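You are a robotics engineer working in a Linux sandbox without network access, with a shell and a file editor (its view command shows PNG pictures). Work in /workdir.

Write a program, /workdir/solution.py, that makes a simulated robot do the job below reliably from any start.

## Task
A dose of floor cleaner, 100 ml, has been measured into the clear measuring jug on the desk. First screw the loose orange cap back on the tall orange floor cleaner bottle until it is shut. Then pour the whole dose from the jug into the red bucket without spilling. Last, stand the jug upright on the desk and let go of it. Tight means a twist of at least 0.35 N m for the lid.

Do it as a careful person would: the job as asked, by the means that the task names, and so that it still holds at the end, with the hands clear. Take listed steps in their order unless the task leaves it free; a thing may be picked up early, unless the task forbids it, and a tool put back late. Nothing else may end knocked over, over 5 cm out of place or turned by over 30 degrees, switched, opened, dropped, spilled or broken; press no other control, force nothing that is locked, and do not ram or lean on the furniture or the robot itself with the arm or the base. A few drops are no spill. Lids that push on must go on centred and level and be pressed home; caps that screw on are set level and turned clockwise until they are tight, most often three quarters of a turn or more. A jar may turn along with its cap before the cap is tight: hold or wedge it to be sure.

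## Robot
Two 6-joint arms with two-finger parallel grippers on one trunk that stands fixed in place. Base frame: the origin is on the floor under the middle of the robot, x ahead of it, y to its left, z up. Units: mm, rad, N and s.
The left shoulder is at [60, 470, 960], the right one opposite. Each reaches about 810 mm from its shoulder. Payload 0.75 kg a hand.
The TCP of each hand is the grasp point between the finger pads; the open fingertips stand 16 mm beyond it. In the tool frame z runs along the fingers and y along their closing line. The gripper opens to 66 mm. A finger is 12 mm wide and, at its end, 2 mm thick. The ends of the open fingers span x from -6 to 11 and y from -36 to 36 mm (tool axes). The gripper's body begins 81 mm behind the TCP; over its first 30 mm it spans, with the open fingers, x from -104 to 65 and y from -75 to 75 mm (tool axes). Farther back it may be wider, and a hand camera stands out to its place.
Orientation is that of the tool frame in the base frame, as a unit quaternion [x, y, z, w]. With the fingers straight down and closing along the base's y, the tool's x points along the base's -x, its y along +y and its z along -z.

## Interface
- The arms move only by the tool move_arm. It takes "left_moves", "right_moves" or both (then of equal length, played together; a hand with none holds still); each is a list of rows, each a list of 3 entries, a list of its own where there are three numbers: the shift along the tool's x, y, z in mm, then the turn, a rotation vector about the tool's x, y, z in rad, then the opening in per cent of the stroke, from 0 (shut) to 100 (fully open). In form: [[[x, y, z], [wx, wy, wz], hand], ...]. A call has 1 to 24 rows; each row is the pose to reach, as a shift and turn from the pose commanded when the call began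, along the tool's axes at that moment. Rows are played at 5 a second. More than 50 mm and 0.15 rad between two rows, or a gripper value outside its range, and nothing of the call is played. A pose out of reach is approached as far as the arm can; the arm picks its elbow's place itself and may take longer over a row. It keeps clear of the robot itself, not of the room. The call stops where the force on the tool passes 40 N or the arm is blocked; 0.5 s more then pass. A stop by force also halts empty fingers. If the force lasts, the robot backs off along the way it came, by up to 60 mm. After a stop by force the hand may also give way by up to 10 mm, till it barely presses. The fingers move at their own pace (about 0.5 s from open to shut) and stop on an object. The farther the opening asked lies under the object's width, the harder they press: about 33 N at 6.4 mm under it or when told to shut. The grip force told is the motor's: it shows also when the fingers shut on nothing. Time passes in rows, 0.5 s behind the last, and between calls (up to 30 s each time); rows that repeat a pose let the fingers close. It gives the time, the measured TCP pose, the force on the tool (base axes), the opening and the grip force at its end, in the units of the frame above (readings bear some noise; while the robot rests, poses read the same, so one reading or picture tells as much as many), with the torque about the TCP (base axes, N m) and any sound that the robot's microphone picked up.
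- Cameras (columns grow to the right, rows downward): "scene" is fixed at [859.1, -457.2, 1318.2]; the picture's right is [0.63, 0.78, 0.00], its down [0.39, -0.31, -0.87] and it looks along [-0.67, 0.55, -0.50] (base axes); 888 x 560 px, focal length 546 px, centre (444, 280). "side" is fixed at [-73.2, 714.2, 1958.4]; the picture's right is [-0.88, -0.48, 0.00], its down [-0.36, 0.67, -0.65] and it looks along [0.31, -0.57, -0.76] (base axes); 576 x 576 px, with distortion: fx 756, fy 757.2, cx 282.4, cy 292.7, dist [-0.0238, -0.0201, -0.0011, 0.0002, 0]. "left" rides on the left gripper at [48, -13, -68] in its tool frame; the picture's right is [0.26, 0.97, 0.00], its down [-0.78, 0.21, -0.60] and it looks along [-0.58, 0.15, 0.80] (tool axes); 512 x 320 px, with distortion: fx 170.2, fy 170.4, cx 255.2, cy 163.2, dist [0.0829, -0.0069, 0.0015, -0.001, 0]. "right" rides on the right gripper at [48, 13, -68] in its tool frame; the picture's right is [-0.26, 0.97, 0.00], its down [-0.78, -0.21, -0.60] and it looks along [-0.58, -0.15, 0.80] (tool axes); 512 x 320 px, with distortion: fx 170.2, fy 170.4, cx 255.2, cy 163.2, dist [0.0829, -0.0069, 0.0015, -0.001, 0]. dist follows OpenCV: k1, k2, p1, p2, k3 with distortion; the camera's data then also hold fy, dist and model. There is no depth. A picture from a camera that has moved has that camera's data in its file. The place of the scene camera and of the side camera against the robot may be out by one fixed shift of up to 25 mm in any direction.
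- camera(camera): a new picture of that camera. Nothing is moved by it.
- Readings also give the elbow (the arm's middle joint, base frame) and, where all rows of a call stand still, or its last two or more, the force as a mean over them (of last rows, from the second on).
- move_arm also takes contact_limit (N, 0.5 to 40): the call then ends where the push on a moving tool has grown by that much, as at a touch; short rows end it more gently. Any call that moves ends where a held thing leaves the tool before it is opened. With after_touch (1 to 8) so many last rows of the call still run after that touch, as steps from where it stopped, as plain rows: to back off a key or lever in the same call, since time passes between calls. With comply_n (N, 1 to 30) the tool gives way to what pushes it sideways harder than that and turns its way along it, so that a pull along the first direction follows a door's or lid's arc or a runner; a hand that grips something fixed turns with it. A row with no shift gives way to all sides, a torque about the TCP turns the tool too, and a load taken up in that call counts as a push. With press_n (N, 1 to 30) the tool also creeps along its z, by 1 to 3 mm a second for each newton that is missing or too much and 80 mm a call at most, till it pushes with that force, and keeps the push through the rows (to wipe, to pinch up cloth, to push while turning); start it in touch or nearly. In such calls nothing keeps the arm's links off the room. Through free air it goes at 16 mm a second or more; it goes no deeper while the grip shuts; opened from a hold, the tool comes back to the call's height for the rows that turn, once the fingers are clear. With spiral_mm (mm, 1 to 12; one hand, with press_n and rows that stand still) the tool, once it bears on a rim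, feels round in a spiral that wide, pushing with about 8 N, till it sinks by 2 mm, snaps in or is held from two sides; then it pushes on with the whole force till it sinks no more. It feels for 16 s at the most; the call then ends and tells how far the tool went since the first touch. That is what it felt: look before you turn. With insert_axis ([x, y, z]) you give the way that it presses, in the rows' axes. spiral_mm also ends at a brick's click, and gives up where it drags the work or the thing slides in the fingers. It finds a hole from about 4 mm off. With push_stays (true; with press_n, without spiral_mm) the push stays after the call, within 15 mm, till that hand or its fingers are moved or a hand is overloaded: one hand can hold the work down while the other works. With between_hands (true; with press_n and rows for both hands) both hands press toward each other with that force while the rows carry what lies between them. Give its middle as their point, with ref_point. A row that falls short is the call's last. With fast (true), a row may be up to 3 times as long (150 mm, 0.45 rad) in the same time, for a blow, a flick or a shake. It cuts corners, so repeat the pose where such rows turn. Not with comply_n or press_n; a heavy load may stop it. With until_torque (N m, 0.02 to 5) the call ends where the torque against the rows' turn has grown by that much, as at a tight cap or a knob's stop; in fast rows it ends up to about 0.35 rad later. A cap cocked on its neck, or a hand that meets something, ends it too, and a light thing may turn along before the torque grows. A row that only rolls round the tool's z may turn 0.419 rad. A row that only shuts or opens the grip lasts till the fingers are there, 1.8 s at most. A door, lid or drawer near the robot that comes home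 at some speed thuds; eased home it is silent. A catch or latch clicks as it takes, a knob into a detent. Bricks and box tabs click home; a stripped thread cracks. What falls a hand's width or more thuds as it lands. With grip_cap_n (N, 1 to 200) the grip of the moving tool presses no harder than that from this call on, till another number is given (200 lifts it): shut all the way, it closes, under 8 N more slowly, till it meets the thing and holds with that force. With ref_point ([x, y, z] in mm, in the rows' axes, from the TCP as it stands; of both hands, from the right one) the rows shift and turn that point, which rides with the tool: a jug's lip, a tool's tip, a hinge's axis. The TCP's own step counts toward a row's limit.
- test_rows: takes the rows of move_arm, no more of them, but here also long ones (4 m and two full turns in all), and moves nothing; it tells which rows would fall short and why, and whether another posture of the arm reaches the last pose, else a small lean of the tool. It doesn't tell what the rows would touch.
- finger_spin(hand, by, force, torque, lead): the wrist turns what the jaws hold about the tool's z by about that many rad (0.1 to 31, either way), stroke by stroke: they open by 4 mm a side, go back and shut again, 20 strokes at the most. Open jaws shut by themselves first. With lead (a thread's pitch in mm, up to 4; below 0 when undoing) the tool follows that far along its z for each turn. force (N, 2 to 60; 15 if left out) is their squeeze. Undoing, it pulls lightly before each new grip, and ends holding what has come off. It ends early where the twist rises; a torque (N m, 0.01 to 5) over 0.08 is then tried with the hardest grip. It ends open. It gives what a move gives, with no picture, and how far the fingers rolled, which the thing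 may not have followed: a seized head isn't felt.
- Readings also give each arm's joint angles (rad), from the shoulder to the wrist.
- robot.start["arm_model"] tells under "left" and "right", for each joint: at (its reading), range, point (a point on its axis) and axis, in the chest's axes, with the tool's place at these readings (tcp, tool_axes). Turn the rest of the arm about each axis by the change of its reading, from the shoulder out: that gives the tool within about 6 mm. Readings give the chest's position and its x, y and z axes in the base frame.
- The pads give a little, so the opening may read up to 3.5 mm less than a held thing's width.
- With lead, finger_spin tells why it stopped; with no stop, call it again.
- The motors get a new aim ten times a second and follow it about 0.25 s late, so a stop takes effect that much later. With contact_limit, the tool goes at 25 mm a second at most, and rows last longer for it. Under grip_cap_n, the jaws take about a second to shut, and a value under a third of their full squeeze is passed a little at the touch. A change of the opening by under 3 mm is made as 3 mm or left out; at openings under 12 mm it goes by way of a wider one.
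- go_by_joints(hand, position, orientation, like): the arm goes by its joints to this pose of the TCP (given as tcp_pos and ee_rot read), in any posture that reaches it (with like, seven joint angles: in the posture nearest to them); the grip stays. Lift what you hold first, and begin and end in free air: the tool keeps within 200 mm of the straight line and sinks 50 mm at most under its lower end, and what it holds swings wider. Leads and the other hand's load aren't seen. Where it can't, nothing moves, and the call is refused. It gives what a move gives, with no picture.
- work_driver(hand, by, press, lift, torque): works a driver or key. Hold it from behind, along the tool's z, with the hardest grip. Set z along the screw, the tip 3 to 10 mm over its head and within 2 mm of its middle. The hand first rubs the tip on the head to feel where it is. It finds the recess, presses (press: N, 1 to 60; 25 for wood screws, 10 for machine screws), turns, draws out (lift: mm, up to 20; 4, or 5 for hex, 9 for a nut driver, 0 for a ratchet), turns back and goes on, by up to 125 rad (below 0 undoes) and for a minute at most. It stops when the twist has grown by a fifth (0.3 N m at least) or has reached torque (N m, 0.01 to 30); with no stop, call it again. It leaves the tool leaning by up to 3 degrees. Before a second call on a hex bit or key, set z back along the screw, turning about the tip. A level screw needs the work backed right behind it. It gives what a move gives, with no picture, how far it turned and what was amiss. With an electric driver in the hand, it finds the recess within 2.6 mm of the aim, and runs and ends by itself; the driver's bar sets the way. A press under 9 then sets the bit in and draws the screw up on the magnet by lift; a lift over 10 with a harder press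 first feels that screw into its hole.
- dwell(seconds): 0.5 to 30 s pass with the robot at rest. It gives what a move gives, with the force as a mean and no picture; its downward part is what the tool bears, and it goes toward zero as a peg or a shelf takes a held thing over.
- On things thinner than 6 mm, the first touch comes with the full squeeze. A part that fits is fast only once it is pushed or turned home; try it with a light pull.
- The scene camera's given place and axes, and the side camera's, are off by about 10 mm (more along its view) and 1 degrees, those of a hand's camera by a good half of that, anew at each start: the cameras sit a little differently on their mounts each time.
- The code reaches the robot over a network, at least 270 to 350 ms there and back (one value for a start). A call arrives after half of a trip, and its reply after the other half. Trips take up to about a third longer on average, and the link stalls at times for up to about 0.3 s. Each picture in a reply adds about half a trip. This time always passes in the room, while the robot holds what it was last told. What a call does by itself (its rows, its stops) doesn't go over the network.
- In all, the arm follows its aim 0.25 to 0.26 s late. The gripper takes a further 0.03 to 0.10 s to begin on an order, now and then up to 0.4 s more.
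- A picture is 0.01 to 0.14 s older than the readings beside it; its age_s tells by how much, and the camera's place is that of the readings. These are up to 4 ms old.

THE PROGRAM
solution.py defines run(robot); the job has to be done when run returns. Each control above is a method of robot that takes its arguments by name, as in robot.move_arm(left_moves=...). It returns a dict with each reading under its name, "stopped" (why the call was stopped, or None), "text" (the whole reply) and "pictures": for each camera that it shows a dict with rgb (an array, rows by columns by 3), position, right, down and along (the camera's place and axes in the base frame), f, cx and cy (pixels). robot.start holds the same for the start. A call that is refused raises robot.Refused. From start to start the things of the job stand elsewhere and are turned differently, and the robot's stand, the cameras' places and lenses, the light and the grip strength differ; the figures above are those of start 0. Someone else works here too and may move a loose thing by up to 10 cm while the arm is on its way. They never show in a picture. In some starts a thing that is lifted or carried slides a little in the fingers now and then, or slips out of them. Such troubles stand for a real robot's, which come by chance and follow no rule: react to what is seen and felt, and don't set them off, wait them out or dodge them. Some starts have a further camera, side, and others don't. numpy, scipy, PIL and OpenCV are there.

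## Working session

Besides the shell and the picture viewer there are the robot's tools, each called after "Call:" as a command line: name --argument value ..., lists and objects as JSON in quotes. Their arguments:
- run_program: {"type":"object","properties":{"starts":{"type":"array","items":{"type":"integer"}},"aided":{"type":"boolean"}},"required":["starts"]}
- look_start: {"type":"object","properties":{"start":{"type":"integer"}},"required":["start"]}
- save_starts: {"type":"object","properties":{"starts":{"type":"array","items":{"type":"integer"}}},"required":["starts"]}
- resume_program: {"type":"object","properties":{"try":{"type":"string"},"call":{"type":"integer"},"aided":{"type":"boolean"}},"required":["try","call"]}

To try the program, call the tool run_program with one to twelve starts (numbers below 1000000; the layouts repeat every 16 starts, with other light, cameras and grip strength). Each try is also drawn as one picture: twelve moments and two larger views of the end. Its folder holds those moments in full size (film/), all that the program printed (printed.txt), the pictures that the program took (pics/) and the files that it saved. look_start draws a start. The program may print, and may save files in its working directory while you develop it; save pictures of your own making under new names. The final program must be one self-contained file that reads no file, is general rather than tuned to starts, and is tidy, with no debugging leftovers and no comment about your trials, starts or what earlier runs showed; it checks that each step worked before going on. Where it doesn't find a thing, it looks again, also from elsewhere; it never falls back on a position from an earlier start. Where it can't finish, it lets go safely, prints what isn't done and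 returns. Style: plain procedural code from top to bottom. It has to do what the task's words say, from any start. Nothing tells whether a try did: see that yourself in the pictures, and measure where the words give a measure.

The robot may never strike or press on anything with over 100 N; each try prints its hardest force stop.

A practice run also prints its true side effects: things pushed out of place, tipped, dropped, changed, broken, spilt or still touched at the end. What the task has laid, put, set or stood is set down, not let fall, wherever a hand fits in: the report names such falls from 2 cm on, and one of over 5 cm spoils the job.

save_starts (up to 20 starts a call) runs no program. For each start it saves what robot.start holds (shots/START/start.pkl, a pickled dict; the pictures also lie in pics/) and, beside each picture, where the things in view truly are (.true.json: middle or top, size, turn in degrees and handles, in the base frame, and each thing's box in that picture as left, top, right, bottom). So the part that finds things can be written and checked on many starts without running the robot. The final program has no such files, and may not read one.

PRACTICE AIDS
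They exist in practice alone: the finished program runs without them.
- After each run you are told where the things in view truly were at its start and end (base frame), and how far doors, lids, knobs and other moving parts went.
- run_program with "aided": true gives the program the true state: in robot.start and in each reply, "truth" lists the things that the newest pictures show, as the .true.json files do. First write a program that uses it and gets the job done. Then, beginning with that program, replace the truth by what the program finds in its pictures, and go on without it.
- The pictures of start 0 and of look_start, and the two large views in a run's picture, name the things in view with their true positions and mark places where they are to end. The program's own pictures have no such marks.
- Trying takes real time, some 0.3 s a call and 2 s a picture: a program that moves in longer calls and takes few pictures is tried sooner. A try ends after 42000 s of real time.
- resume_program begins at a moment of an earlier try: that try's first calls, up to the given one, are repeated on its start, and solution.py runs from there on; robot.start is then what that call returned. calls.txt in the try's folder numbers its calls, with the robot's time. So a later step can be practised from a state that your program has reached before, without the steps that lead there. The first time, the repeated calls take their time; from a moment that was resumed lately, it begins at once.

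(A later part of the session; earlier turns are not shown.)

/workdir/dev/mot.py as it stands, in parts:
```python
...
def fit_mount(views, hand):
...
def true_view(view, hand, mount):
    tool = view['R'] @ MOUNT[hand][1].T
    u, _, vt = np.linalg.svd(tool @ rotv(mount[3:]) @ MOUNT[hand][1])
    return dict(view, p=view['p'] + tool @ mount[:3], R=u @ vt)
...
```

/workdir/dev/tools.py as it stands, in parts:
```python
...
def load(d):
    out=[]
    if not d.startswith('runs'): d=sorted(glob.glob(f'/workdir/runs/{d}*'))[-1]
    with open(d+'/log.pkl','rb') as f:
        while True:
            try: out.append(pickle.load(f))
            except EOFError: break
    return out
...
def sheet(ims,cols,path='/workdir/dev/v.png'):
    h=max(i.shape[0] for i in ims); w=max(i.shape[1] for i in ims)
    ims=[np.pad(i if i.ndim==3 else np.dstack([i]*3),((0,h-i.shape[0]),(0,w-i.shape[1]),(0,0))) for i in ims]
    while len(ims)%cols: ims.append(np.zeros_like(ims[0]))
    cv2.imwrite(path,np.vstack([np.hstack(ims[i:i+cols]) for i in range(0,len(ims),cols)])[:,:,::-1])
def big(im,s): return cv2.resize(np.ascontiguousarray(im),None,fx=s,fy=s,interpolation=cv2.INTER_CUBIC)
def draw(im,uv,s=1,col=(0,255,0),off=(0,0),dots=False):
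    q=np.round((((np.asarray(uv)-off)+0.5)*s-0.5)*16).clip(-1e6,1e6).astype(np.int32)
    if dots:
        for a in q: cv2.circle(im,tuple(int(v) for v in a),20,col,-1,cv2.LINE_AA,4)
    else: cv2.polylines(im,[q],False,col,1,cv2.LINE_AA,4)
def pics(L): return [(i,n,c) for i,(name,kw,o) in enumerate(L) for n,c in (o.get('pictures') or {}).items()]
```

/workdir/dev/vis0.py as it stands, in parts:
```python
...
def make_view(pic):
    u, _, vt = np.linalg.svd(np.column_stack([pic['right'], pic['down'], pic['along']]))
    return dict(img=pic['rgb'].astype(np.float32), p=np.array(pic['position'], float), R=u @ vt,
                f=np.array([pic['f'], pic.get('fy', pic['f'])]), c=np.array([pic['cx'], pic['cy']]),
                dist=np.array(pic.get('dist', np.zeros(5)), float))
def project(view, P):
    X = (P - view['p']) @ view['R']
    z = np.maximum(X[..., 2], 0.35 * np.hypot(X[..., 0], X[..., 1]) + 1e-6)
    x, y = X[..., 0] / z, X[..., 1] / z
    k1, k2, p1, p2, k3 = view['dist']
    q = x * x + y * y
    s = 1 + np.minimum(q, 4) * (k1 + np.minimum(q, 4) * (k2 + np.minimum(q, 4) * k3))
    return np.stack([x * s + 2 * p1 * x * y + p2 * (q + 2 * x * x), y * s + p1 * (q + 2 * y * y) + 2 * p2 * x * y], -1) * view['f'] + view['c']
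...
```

View /workdir/dev/v.png

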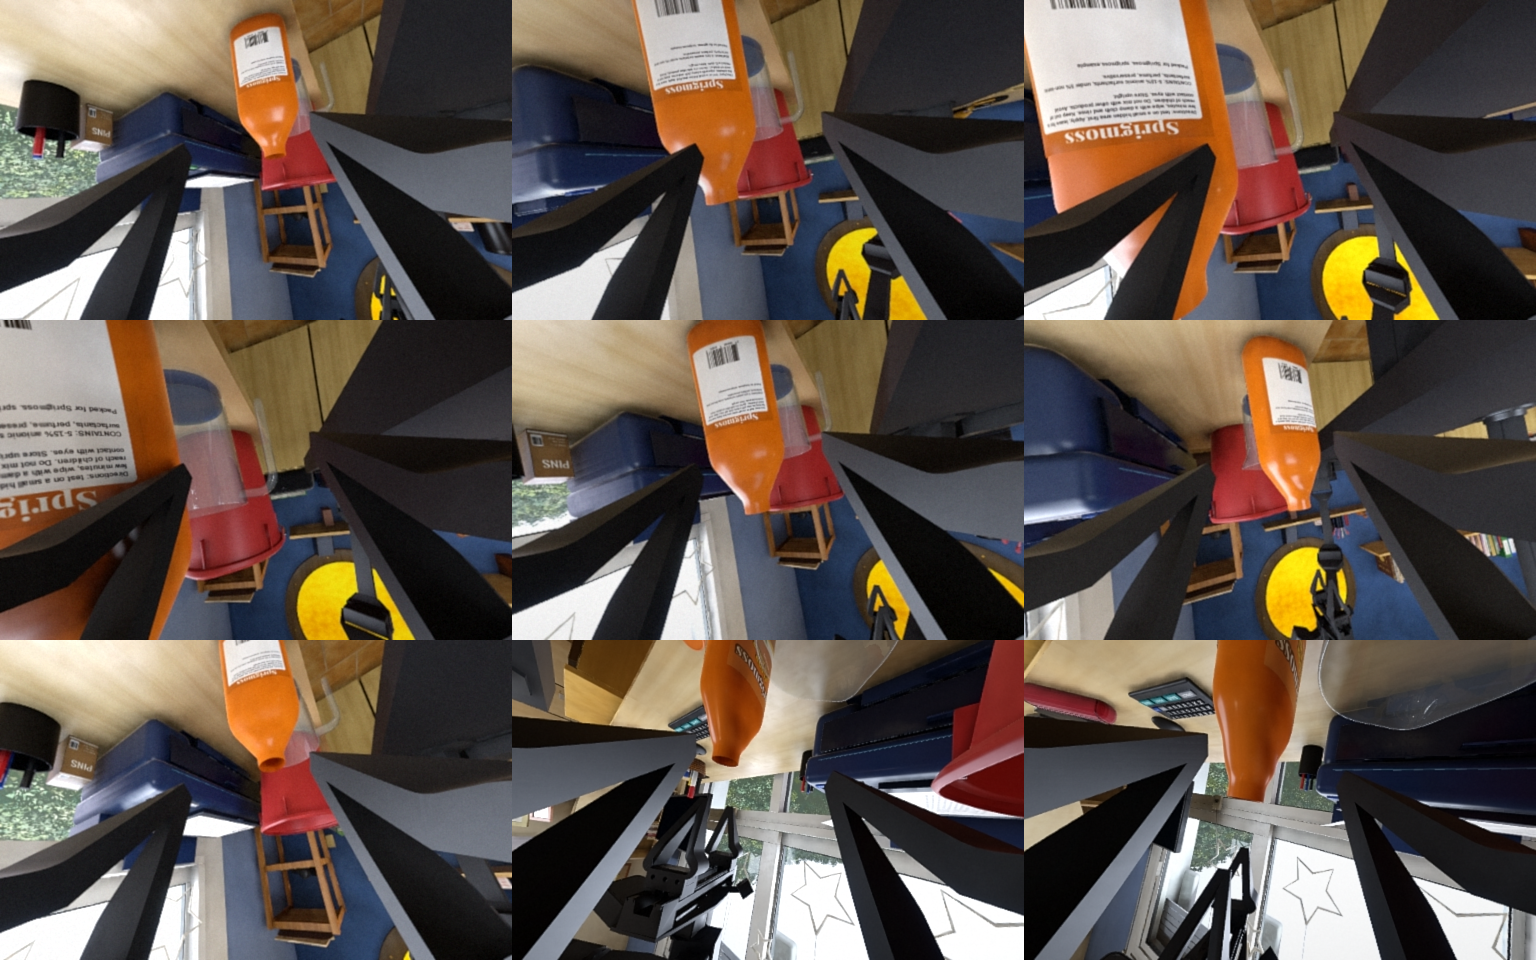

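```bash
cd /workdir; ls; ls dev runs; cat dev/vis0.py; cat dev/mot.py; cat dev/tools.py
```

```text
dev
pics
runs
shots
solution.py
start0
dev:
base.py
db.py
db2.py
e1.py
e2.py
e3.py
e4.py
e5.py
e6.py
e7.py
fing.py
mot.py
scene0.png
scene1.png
scene2.png
scene3.png
tools.py
v.png
vis0.py

runs:
002_start1
003_start1
004_start1
005_start1
006_start1
007_start1
008_start1
009_start1
import numpy as np, cv2
from scipy.spatial.transform import Rotation as Rot
from scipy.optimize import least_squares
UP = np.array([0.0, 0.0, 1.0])
def unit(v):
    v = np.asarray(v, float)
    return v / np.linalg.norm(v, axis=-1, keepdims=True)
def rotv(v): return Rot.from_rotvec(v).as_matrix()
def logv(R): return Rot.from_matrix(R).as_rotvec()
def make_view(pic):
    u, _, vt = np.linalg.svd(np.column_stack([pic['right'], pic['down'], pic['along']]))
    return dict(img=pic['rgb'].astype(np.float32), p=np.array(pic['position'], float), R=u @ vt,
                f=np.array([pic['f'], pic.get('fy', pic['f'])]), c=np.array([pic['cx'], pic['cy']]),
                dist=np.array(pic.get('dist', np.zeros(5)), float))
def project(view, P):
    X = (P - view['p']) @ view['R']
    z = np.maximum(X[..., 2], 0.35 * np.hypot(X[..., 0], X[..., 1]) + 1e-6)
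    x, y = X[..., 0] / z, X[..., 1] / z
    k1, k2, p1, p2, k3 = view['dist']
    q = x * x + y * y
    s = 1 + np.minimum(q, 4) * (k1 + np.minimum(q, 4) * (k2 + np.minimum(q, 4) * k3))
    return np.stack([x * s + 2 * p1 * x * y + p2 * (q + 2 * x * x), y * s + p1 * (q + 2 * y * y) + 2 * p2 * x * y], -1) * view['f'] + view['c']
def rays(view, uv):
    K = np.array([[view['f'][0], 0, view['c'][0]], [0, view['f'][1], view['c'][1]], [0, 0, 1]])
    xy = cv2.undistortPointsIter(np.asarray(uv, float).reshape(-1, 1, 2), K, view['dist'], None, None, (3, 30, 1e-6)).reshape(-1, 2)
    return np.column_stack([xy, np.ones(len(xy))]) @ view['R'].T
def on_plane(view, uv, z):
    d = rays(view, uv)
    return view['p'] + d * ((z - view['p'][2]) / d[:, 2:])
def sample(img, uv):
    flat = uv.reshape(-1, 2).astype(np.float32)
    n = len(flat)
    flat = np.resize(flat, (-(-n // 1000), 1000, 2))
    out = cv2.remap(img, flat, None, cv2.INTER_LINEAR, borderMode=cv2.BORDER_REPLICATE)
    return out.reshape((-1,) + img.shape[2:])[:n].reshape(uv.shape[:-1] + img.shape[2:])
def inside(view, uv, m=2):
    h, w = view['img'].shape[:2]
    return (uv[..., 0] > m) & (uv[..., 0] < w - 1 - m) & (uv[..., 1] > m) & (uv[..., 1] < h - 1 - m)
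def find_edges(img, uv, nrm, span):
    """strongest step along each normal. 1 channel: signed fall outward; 3 channels: colour step size"""
    t = np.arange(-span - 1, span + 1.01, 0.25)
    prof = sample(img, uv[:, None] + nrm[:, None] * t[:, None])
    step = prof[:, :-8] - prof[:, 8:]
    step = np.linalg.norm(step, axis=2) if step.ndim == 3 else np.maximum(step, 0)
    t = t[4:-4]
    k = step.argmax(1)
    top = step.max(1)
    w = np.maximum(step - 0.7 * top[:, None], 0) * (np.abs(t - t[k][:, None]) < 2) + 1e-9
    off = (w * t).sum(1) / w.sum(1)
    top[(k == 0) | (k == len(t) - 1)] = 0
    return uv + nrm * off[:, None], top
def normals(uv, ahead):
    d = unit(ahead - uv)
    return np.stack([d[..., 1], -d[..., 0]], -1)
def solve(residual, x, x0, sigma, steps=3):
    """robust Gauss-Newton with a Gaussian prior; residuals are in units of their noise"""
    x, sigma = np.array(x, float), np.asarray(sigma, float)
    for _ in range(steps):
        r = residual(x)
        J = np.column_stack([(residual(x + 1e-3 * d) - r) * 1e3 for d in np.diag(sigma)])
        w = 1 / (1 + (r / 2) ** 2)
        H = J.T @ (J * w[:, None]) + np.eye(len(x))
        x = x - sigma * np.linalg.solve(H, J.T @ (w * r) + (x - x0) / sigma)
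    return x
SIDE = {'right': 1, 'left': -1}
SHOULDER = {'right': np.array([60., -470, 960]), 'left': np.array([60., 470, 960])}
UPPER, FORE, HAND, CRANK = 305.9, 300.0, 199.7, 0.196
LOW = np.array([-3.054, -1.815, 0.196, -3.054, -1.832, -3.054]); HIGH = np.array([3.054, 1.221, 3.106, 3.054, 2.199, 3.054])
def rot_y(a): return np.array([[np.cos(a), 0, np.sin(a)], [0, 1, 0], [-np.sin(a), 0, np.cos(a)]])
def rot_z(a): return np.array([[np.cos(a), -np.sin(a), 0], [np.sin(a), np.cos(a), 0], [0, 0, 1]])
def forward(hand, q):
    s = SIDE[hand]
    turn = rot_z(s * q[0])
    elbow = SHOULDER[hand] + UPPER * turn @ rot_y(q[1] + CRANK) @ UP
    fore = turn @ rot_y(q[1] + q[2])
    wrist = elbow + FORE * fore[:, 2]
    R = fore @ rot_z(s * q[3]) @ rot_y(q[4]) @ rot_z(s * q[5])
    return wrist + HAND * R[:, 2], R
def wrap(a): return (a + np.pi) % (2 * np.pi) - np.pi
def inverse(hand, p, R, like=np.array([0, 0, 1.5, 0, 1.5, 0])):
    s = SIDE[hand]
    d = p - HAND * R[:, 2] - SHOULDER[hand]
    n = min(np.linalg.norm(d), UPPER + FORE - 1e-6)
    bend = np.arccos((n * n - UPPER ** 2 - FORE ** 2) / (2 * UPPER * FORE))
    q0 = np.arctan2(d[1], d[0])
    q1 = np.arctan2(np.hypot(d[0], d[1]), d[2]) - np.arctan2(FORE * np.sin(bend), UPPER + FORE * np.cos(bend)) - CRANK
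    M = (rot_z(q0) @ rot_y(q1 + bend + CRANK)).T @ R
    a, b, c = np.arctan2(M[1, 2], M[0, 2]), np.arccos(np.clip(M[2, 2], -1, 1)), np.arctan2(M[2, 1], -M[2, 0])
    both = [np.array([s * q0, q1, bend + CRANK, s * wrap(a + k * np.pi), (-1) ** k * b, s * wrap(c + k * np.pi)]) for k in (0, 1)]
    return min(both, key=lambda q: abs(q[3] - like[3]) + abs(q[4] - like[4]))
def joints(r, hand): return np.delete(r[hand + '_joint angles'], 2)
def jacobian(hand, q):
    p, R = forward(hand, q)
    moved = [forward(hand, q + d) for d in 1e-5 * np.eye(6)]
    return np.array([np.r_[(a - p) / 1000, logv(b @ R.T)] for a, b in moved]).T / 1e-5

import pickle
np.set_printoptions(precision=2, suppress=True, linewidth=170)
class Log:
    def __init__(self, robot):
        self.r = robot; self.start = robot.start; self.Refused = robot.Refused; self.n = 0
        self.f = open('log.pkl', 'wb'); pickle.dump(('start', {}, robot.start), self.f)
    def __getattr__(self, name):
        fn = getattr(self.r, name)
        def call(**kw):
            out = fn(**kw); self.n += 1
            pickle.dump((name, kw, out), self.f); self.f.flush()
            return out
        return call

def tool_frame(z, x):
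    z = unit(z); x = unit(np.asarray(x, float) - z * np.dot(x, z))
    return np.column_stack([x, np.cross(z, x), z])
def down_frame(yaw, lean=0.0):
    return rot_z(yaw) @ rot_y(np.pi - lean)

def new_arm(robot, hand):
    arm = dict(robot=robot, hand=hand, grip=100.0, mount=np.zeros(6),
               lag_up=np.array([3, 0, 5, 2, 4, 4]) / 1000, lag_down=np.array([-5, -36, -17, -2, -6, -6]) / 1000)
    take(arm, robot.start)
    arm['cmd'] = arm['p'], arm['R']
    return arm
def take(arm, reply):
    h = arm['hand']
    arm.update(p=np.array(reply[h + '_tcp_pos'], float), R=Rot.from_quat(reply[h + '_ee_rot']).as_matrix(), q=joints(reply, h),
               width=reply[h + '_gripper_width'], force=np.array(reply[h + '_force']), torque=np.array(reply[h + '_wrist_torque']),
               stopped=reply['stopped'], reply=reply)
def between(a, b, step, turn):
    w = logv(a[1].T @ b[1])
    n = int(max(1, np.ceil(np.linalg.norm(b[0] - a[0]) / step), np.ceil(np.linalg.norm(w) / turn)))
    return [(a[0] + (b[0] - a[0]) * k / n, a[1] @ rotv(w * k / n)) for k in range(1, n + 1)]
def play(arm, poses, **options):
    way = []
    for pose in poses:
        way += between(way[-1] if way else arm['cmd'], pose, 48, 0.145)
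    while way:
        part, way = way[:24], way[24:]
        p0, R0 = arm['cmd']
        rows = [[(R0.T @ (p - p0)).tolist(), logv(R0.T @ R).tolist(), float(arm['grip'])] for p, R in part]
        take(arm, arm['robot'].move_arm(**{arm['hand'] + '_moves': rows}, **options))
        arm['cmd'] = part[-1]
        if arm['stopped']:
            arm['cmd'] = arm['p'], arm['R']
            return False
    return True
def follow(arm, poses, learn=True, hold=0, **options):
    hand, q = arm['hand'], arm['q']
    lag = inverse(hand, *arm['cmd'], q) - q
    sense, cmds = np.zeros(6), []
    for p, R in poses:
        goal = inverse(hand, p, R, q)
        moving = np.abs(goal - q) > 0.0012
        sense = np.where(moving, np.sign(goal - q), sense)
        lag = np.where(sense > 0, arm['lag_up'], np.where(sense < 0, arm['lag_down'], lag))
        q = np.where(moving, goal, q)
        cmds.append(forward(hand, q + lag))
    ok = play(arm, cmds + cmds[-1:] * hold, **options)
    if ok and learn:
        seen = q + lag - arm['q']
        arm['lag_up'] = np.where(sense > 0, seen, np.maximum(arm['lag_up'], seen))
        arm['lag_down'] = np.where(sense < 0, seen, np.minimum(arm['lag_down'], seen))
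    return ok
def glide(arm, p, R, step=30, turn=0.11, tol=None, **options):
    p = np.asarray(p, float)
    ok = follow(arm, between((arm['p'], arm['R']), (p, R), step, turn), **options)
    for _ in range(4 if tol else 0):
        if not ok or np.linalg.norm(arm['p'] - p) < tol: break
        ok = follow(arm, [(p, R)], hold=1)
    return ok
def set_grip(arm, percent, **options):
    arm['grip'] = percent
    return play(arm, [arm['cmd']] * 2, **options)
def show(tag, arm, p=None):
    r = arm['reply']; h = arm['hand']
    extra = [l for l in r['text'].split('\n') if not l.startswith(('left_', 'right_', 'chest', 't:', 'right joints', 'left joints'))]
    print(tag, '#%d' % arm['robot'].n, 'p', arm['p'] if p is None else arm['p'] - p, 'z', arm['R'][:2, 2] * 57.3, 'q6 %.2f' % arm['q'][5], 'F', arm['force'], 'T', arm['torque'], 'w', arm['width'], 'g', r[h + '_grip_force'], arm['stopped'] or '', ' | '.join(extra))

MOUNT = {h: (np.array([47.55, 12.55 * s, -68.0]),
             np.array([[-0.2564 * s, 0.9666, 0], [-0.7757, -0.2057 * s, -0.5966], [-0.5767, -0.153 * s, 0.8025]]).T) for h, s in SIDE.items()}
def finger_edges(half=33.0):
    pts, ahead = [], []
    for s in (-1, 1):
        back, mid, front = np.array([[8.9, s * (half + 1.9), 12.4], [8.9, s * (half + .15), 12.4], [-0.9, s * (half + .15), 12.4]])
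        for a, b, n in ((back + [6.6, s * 11.7, -30], back, 24), (mid, front, 12), (front, front + [-9.9, s * 2.4, -30], 24)):
            p = a + (b - a) * np.linspace(0.12, 0.88, n)[:, None]
            pts.append(p); ahead.append(p - s * unit(b - a))
    return np.vstack(pts), np.vstack(ahead)
def mounted(view, hand, x):
    return dict(view, p=MOUNT[hand][0] + x[:3], R=rotv(x[3:]) @ MOUNT[hand][1])
def fit_mount(views, hand):
    pts, ahead = finger_edges()
    v0 = mounted(views[0], hand, np.zeros(6))
    nrm = normals(project(v0, pts), project(v0, ahead))
    light = np.sqrt(np.mean([v['img'].max(2) for v in views], 0))
    a = np.arange(-16, 16.1, 1.33)
    grid = np.stack(np.meshgrid(a, a, a), -1).reshape(-1, 3)
    uv = project(v0, pts[::2] - grid[:, None])
    score = np.clip(sample(light, uv + 3 * nrm[::2]) - sample(light, uv - 3 * nrm[::2]), -2, 3).mean(1)
    x = np.r_[grid[score.argmax()], 0, 0, 0]
    for span in (6, 4, 2, 2):
        hit, step = find_edges(-light ** 2, project(mounted(v0, hand, x), pts), nrm, span)
        w = np.clip((step - 8) / 25, 0, 1) / 0.3
        miss = lambda x: ((project(mounted(v0, hand, x), pts) - hit) * nrm).sum(1)
        x = solve(lambda x: w * miss(x), x, np.zeros(6), [5, 5, 5, .008, .008, .008])
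    return x, np.mean((np.abs(miss(x)) < 0.7) & (w > 0))
def true_view(view, hand, mount):
    tool = view['R'] @ MOUNT[hand][1].T
    u, _, vt = np.linalg.svd(tool @ rotv(mount[3:]) @ MOUNT[hand][1])
    return dict(view, p=view['p'] + tool @ mount[:3], R=u @ vt)
def snap(arm, calibrate=False):
    view = make_view(arm['robot'].camera(camera=arm['hand'])['pictures'][arm['hand']])
    if calibrate:
        arm['mount'], good = fit_mount([view], arm['hand']); print('mount', arm['mount'], good)
    return true_view(view, arm['hand'], arm['mount'])
def ring(r, z=0.0, n=72):
    a = np.arange(n) * 2 * np.pi / n
    return np.column_stack([r * np.cos(a), r * np.sin(a), np.full(n, z)])
def silhouette(view, P, n=90):
    """n evenly spread points of the convex outline of P: mixing weights (n x len P) and outward normals"""
    uv = project(view, P)
    k = cv2.convexHull(uv.astype(np.float32), returnPoints=False, clockwise=False)[:, 0]
    k = np.r_[k, k[0]]
    length = np.r_[0, np.cumsum(np.linalg.norm(np.diff(uv[k], axis=0), axis=1))]
    s = (np.arange(n) + 0.5) / n * length[-1]
    i = np.searchsorted(length, s) - 1
    t = (s - length[i]) / (length[i + 1] - length[i])
    mix = np.zeros((n, len(P)))
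    mix[np.arange(n), k[i]] = 1 - t
    mix[np.arange(n), k[i + 1]] += t
    return mix, normals(uv[k[i]], uv[k[i + 1]])
def fit_solid(view, shape, x, sigma, spans, img=None, x0=None):
    x0 = np.array(x, float) if x0 is None else x0
    for span in spans:
        mix, nrm = silhouette(view, shape(x))
        uv = project(view, mix @ shape(x))
        hit, step = find_edges(view['img'] if img is None else img, uv, nrm, span)
        w = np.clip((step - 6) / 15, 0, 1) * inside(view, uv) / 0.3
        miss = lambda x: ((project(view, mix @ shape(x)) - hit) * nrm).sum(1)
        x = solve(lambda x: w * miss(x), x, x0, sigma)
    return x, np.mean((np.abs(miss(x)) < 0.7) & (w > 0))
CAP = np.vstack([ring(19, 0), ring(19, 22), ring(17.5, 24)])
def fit_cap(view, c):
    return fit_solid(view, lambda x: CAP + x, c, [20, 20, 15], (12, 8, 4, 2, 2), view['img'][..., 0] - view['img'][..., 1])
def fit_mouth(view, c):
    return fit_solid(view, lambda x: ring(17.5) + x, c, [20, 20, 15], (12, 8, 4, 2, 2), -view['img'][..., :2].mean(2))
import pickle, json, glob, sys, os
import numpy as np, cv2
from scipy.spatial.transform import Rotation as Rot
from scipy.optimize import least_squares
np.set_printoptions(precision=2, suppress=True, linewidth=170)
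def load(d):
    out=[]
    if not d.startswith('runs'): d=sorted(glob.glob(f'/workdir/runs/{d}*'))[-1]
    with open(d+'/log.pkl','rb') as f:
        while True:
            try: out.append(pickle.load(f))
            except EOFError: break
    return out
def camR(c):
    R=np.column_stack([c['right'],c['down'],c['along']]); u,_,v=np.linalg.svd(R); return u@v
def camK(c): return np.array([[c['f'],0,c['cx']],[0,c.get('fy',c['f']),c['cy']],[0,0,1.]]), np.array(c.get('dist',np.zeros(5)),float)
def proj(c,P,R=None,p=None):
    R=camR(c) if R is None else R; p=c['position'] if p is None else p
    X=(np.atleast_2d(P)-p)@R; K,d=camK(c)
    return cv2.projectPoints(X.reshape(-1,1,3).astype(float),np.zeros(3),np.zeros(3),K,d)[0].reshape(-1,2)
def circle(c,r,n=60):
    a=np.linspace(0,2*np.pi,n); return np.array(c,float)+r*np.column_stack([np.cos(a),np.sin(a),0*a])
def sheet(ims,cols,path='/workdir/dev/v.png'):
    h=max(i.shape[0] for i in ims); w=max(i.shape[1] for i in ims)
    ims=[np.pad(i if i.ndim==3 else np.dstack([i]*3),((0,h-i.shape[0]),(0,w-i.shape[1]),(0,0))) for i in ims]
    while len(ims)%cols: ims.append(np.zeros_like(ims[0]))
    cv2.imwrite(path,np.vstack([np.hstack(ims[i:i+cols]) for i in range(0,len(ims),cols)])[:,:,::-1])
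def big(im,s): return cv2.resize(np.ascontiguousarray(im),None,fx=s,fy=s,interpolation=cv2.INTER_CUBIC)
def draw(im,uv,s=1,col=(0,255,0),off=(0,0),dots=False):
    q=np.round((((np.asarray(uv)-off)+0.5)*s-0.5)*16).clip(-1e6,1e6).astype(np.int32)
    if dots:
        for a in q: cv2.circle(im,tuple(int(v) for v in a),20,col,-1,cv2.LINE_AA,4)
    else: cv2.polylines(im,[q],False,col,1,cv2.LINE_AA,4)
def pics(L): return [(i,n,c) for i,(name,kw,o) in enumerate(L) for n,c in (o.get('pictures') or {}).items()]
```

View /workdir/start0/pics/000_scene.png

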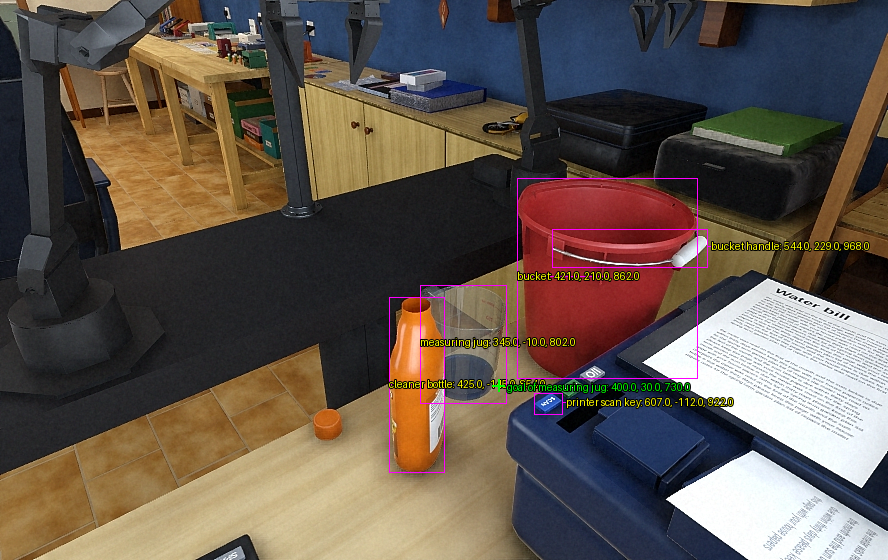

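```bash
cd /workdir; cat dev/e7.py; cat dev/e6.py; cat shots/1/pics/*scene*.true.json | head -80; cat > /tmp/a.py <<'E'
import sys; sys.path.insert(0,'/workdir/dev')
from tools import *
L=load('009'); P=pics(L)
print([(i,n) for i,n,c in P])
sheet([c['rgb'] for i,n,c in P if n in('left','right')][:12],3)
E
python3 /tmp/a.py
```

```text
def run(robot):
    robot = Log(robot)
    A = new_arm(robot, 'right'); B = new_arm(robot, 'left')
    glide(A, [320, -260, 1050], down_frame(-1.0)); snap(A, True)
    glide(A, [320, -260, 1050], down_frame(0.5))
    for p, yaw, lean in (([300, -260, 1000], 1.2, 0.7), ([270, -170, 930], 1.4, 0.9), ([262, -110, 880], 1.5, 0.9), ([262, -80, 850], 1.5, 0.9), ([270, -200, 930], 1.2, 0.9), ([420, -250, 920], 1.9, 0.9), ([330, -200, 1050], 1.2, 0.6), ([357, -79, 1030], 0.8, 0.0), ([357, -79, 1030], -0.8, 0.0), ([357, -79, 1030], 2.4, 0.0)):
        glide(A, p, down_frame(yaw, lean)); show('v', A, np.array(p)); snap(A)
    glide(A, [300, -400, 1100], down_frame(1.0))
    glide(B, [300, 40, 1080], down_frame(0)); snap(B, True)
    for p, yaw, lean in (([290, 60, 1020], -0.9, 0.8), ([290, -10, 960], -0.7, 0.9)):
        glide(B, p, down_frame(yaw, lean)); show('v', B, np.array(p)); snap(B)
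def run(robot):
    robot = Log(robot)
    A = new_arm(robot, 'right'); B = new_arm(robot, 'left')
    cam = robot.start['pictures']['side']['position']
    p = np.array([400., -330, 1100])
    v = unit(p + [0, 0, 40] - cam)
    z = unit(-UP + v * v[2] * 1.0); z = unit(z - v * (z @ v))
    R = tool_frame(z, v)
    def jump(arm, p, R):
        take(arm, robot.go_by_joints(hand=arm['hand'], position=list(p), orientation=Rot.from_matrix(R).as_quat().tolist())); arm['cmd'] = (np.array(p, float), R)
    R = down_frame(0)
    glide(B, [265, 40, 1080], R); snap(B, True)
    glide(B, [300, 40, 1000], R); snap(B, True)
    glide(B, [265, 40, 920], R, tol=1); snap(B, True)
    glide(B, [268, 38, 880], R, tol=1); snap(B, True)
    glide(B, [268, 38, 835], R, tol=1); show('dn', B); snap(B)
    set_grip(B, 0); show('shut', B); snap(B)
    glide(B, [268, 38, 880], R); show('lift', B); snap(B); robot.camera(camera='side')
    glide(B, [268, 38, 1000], R); show('lift', B); snap(B); robot.camera(camera='side')
{"time_s": 0.0, "things": [{"name": "cleaner bottle", "centre": [357.0, -79.0, 854.0], "size": [100.0, 62.0, 248.0], "yaw": 162.0, "tilt": 0, "foot_top_z": [730.0, 978.0], "box": [408, 300, 464, 383]}, {"name": "measuring jug", "centre": [345.0, 40.0, 802.0], "size": [173.0, 120.0, 145.0], "yaw": 180.0, "tilt": 0, "foot_top_z": [730.0, 875.0], "handles": [[265.0, 40.0, 810.0]], "box": [477, 285, 563, 401]}, {"name": "bucket", "centre": [414.0, 252.0, 862.0], "size": [260.0, 256.0, 265.0], "yaw": -179.0, "tilt": 0, "foot_top_z": [730.0, 995.0], "box": [581, 295, 811, 519]}, {"name": "office desk", "top": [400.0, 80.0, 730.0], "size": [480.0, 190.0], "yaw": -90.0}, {"name": "bucket handle", "centre": [411.0, 376.0, 968.0], "handles": [[411.0, 388.0, 968.0]], "moves": "turns", "axis":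 [-1.0, -0.02, 0.0], "pivot": [414.0, 252.0, 975.0], "now": 93.0, "shut_open": [93.0, -93.0], "box": [692, 294, 816, 523]}, {"name": "keyboard print key", "centre": [431.0, -474.0, 746.0], "handles": [[431.0, -474.0, 749.0]], "moves": "slides", "axis": [0.0, 0.0, -1.0], "now": -0.0, "shut_open": [0.0, 2.0], "box": [169, 354, 199, 370]}, {"name": "keyboard mail key", "centre": [428.0, -526.0, 746.0], "handles": [[428.0, -526.0, 749.0]], "moves": "slides", "axis": [0.0, 0.0, -1.0], "now": -0.0, "shut_open": [0.0, 2.0], "box": [138, 348, 167, 363]}, {"name": "keyboard save key", "centre": [435.0, -422.0, 746.0], "handles": [[435.0, -422.0, 749.0]], "moves": "slides", "axis": [0.0, 0.0, -1.0], "now": -0.0, "shut_open": [0.0, 2.0], "box": [200, 361, 230, 377]}, {"name": "keyboard m key", "centre": [457.0, -477.0, 746.0], "handles": [[457.0, -477.0, 749.0]], "moves": "slides", "axis": [0.0, 0.0, -1.0], "now": -0.0, "shut_open": [0.0, 2.0], "box": [172, 373, 184, 384]}, {"name": "keyboard n key", "centre": [458.0, -458.0, 746.0], "handles": [[458.0, -458.0, 749.0]], "moves": "slides", "axis": [0.0, 0.0, -1.0], "now": -0.0, "shut_open": [0.0, 2.0], "box": [184, 376, 195, 386]}, {"name": "keyboard back key", "centre": [455.0, -506.0, 746.0], "handles": [[455.0, -506.0, 749.0]], "moves": "slides", "axis": [0.0, 0.0, -1.0], "now": -0.0, "shut_open": [0.0, 2.0], "box": [152, 369, 169, 380]}, {"name": "keyboard b key", "centre": [460.0, -439.0, 746.0], "handles": [[460.0, -439.0, 749.0]], "moves": "slides", "axis": [0.0, 0.0, -1.0], "now": -0.0, "shut_open": [0.0, 2.0], "box": [196, 378, 207, 389]}, {"name": "keyboard enter key", "centre": [453.0, -534.0, 746.0], "handles": [[453.0, -534.0, 749.0]], "moves": "slides", "axis": [0.0, 0.0, -1.0], "now": -0.0, "shut_open": [0.0, 2.0], "box":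 [135, 365, 152, 376]}, {"name": "keyboard v key", "centre": [461.0, -420.0, 746.0], "handles": [[461.0, -420.0, 749.0]], "moves": "slides", "axis": [0.0, 0.0, -1.0], "now": -0.0, "shut_open": [0.0, 2.0], "box": [207, 381, 218, 391]}, {"name": "keyboard space key", "centre": [438.0, -370.0, 746.0], "handles": [[438.0, -370.0, 749.0]], "moves": "slides", "axis": [0.0, 0.0, -1.0], "now": -0.0, "shut_open": [0.0, 2.0], "box": [232, 368, 262, 384]}, {"name": "keyboard c key", "centre": [462.0, -401.0, 746.0], "handles": [[462.0, -401.0, 749.0]], "moves": "slides", "axis": [0.0, 0.0, -1.0], "now": -0.0, "shut_open": [0.0, 2.0], "box": [219, 383, 230, 394]}]}[(0, 'scene'), (0, 'right'), (0, 'left'), (0, 'side'), (2, 'right'), (5, 'right'), (7, 'right'), (9, 'right'), (11, 'right'), (13, 'right'), (15, 'right'), (17, 'right'), (19, 'right'), (21, 'right'), (24, 'right'), (28, 'left'), (30, 'left'), (32, 'left')]
```

View /workdir/dev/v.png

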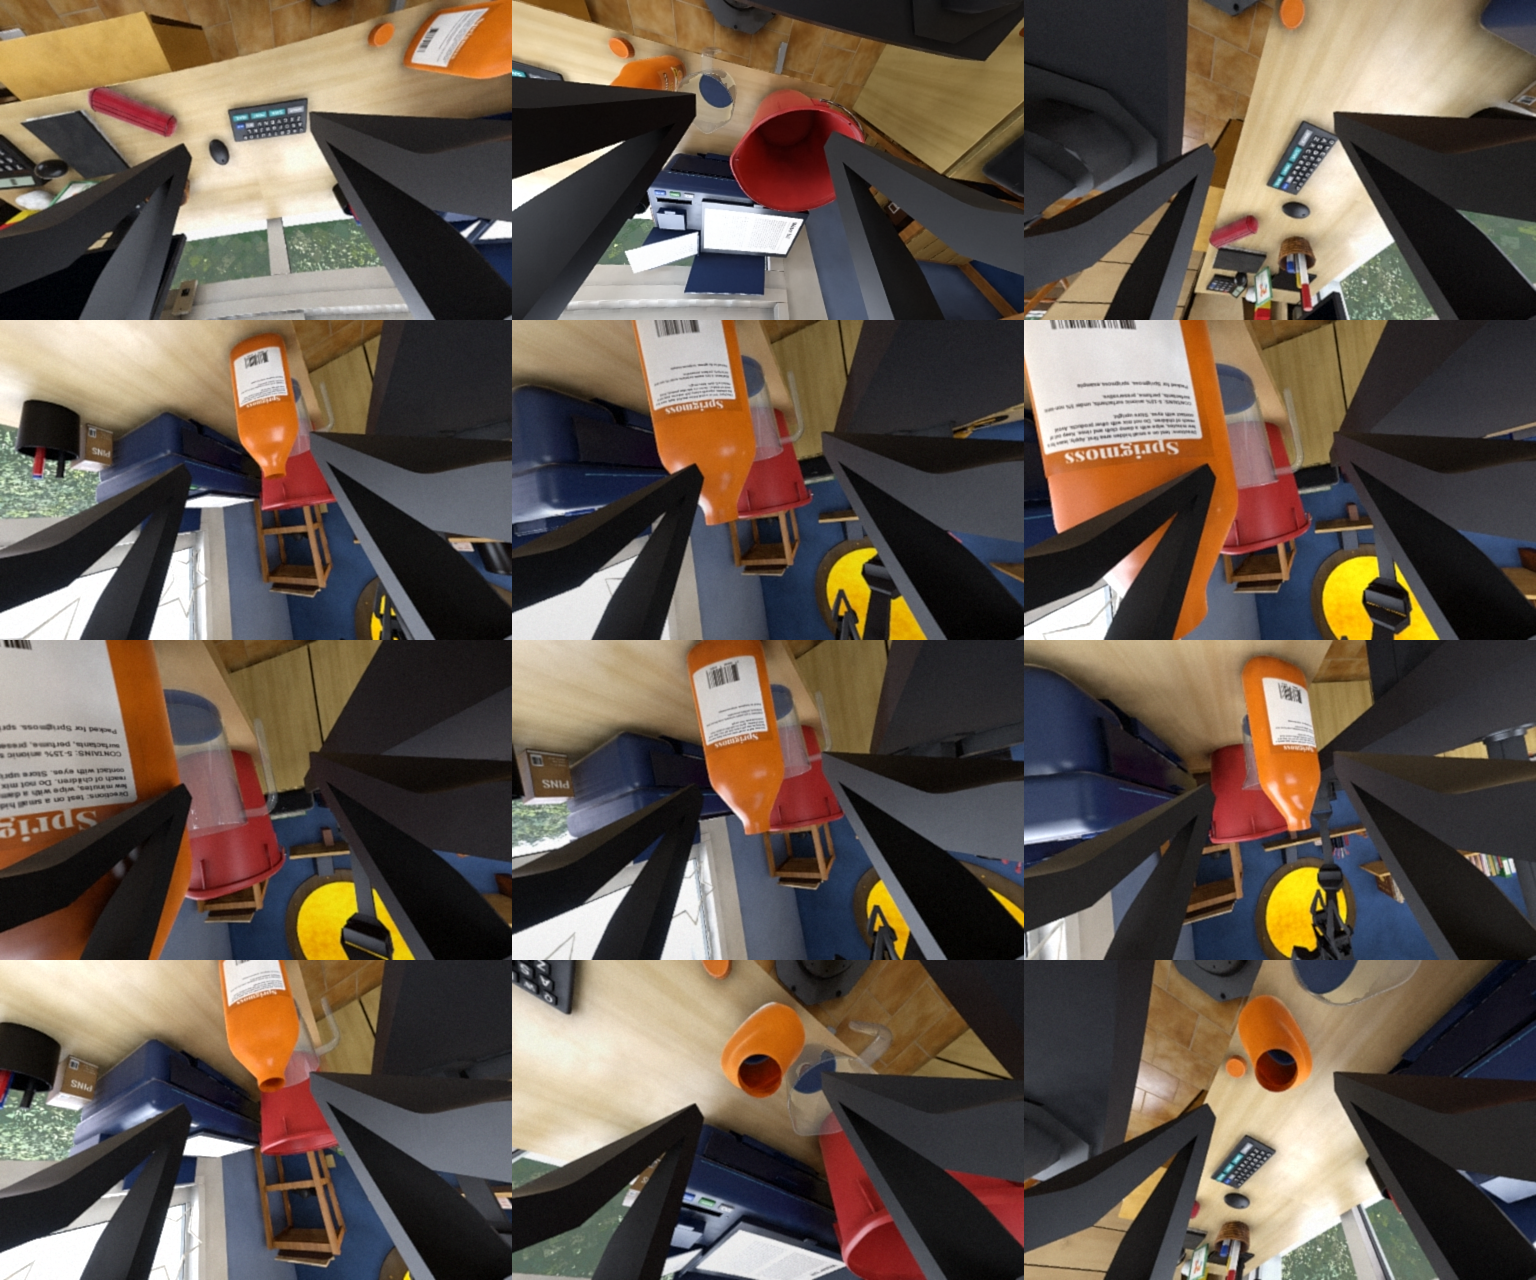

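```bash
cd /workdir; cat > /tmp/a.py <<'E'
import sys; sys.path.insert(0,'/workdir/dev')
from tools import *
exec(open('/workdir/dev/vis0.py').read()); exec(open('/workdir/dev/mot.py').read())
L=load('009'); P={i:c for i,n,c in pics(L) if n in('left','right') and i>0}
m,g=fit_mount([make_view(P[2])],'right'); print(m,g)
ims=[]
for i,box in ((9,(170,20,320,220)),(11,(150,20,300,220))):
    v=true_view(make_view(P[i]),'right',m)
    x0,y0,x1,y1=box; s=5
    im=big(P[i]['rgb'][y0:y1,x0:x1],s)
    im=np.clip((im.astype(float)/255)**0.7*255*1.15,0,255).astype(np.uint8)
    # grid in plane y=40
    for x in range(250,420,20):
        for z in range(730,890,20):
            draw(im,project(v,np.array([[x,40.,z]])),s,(0,255,0),(x0,y0),dots=True)
    ims.append(im[::-1,::-1])
sheet(ims,2)
E
python3 /tmp/a.py
```

```text
[-3.16  2.15 -0.42 -0.01 -0.   -0.01] 0.95
```

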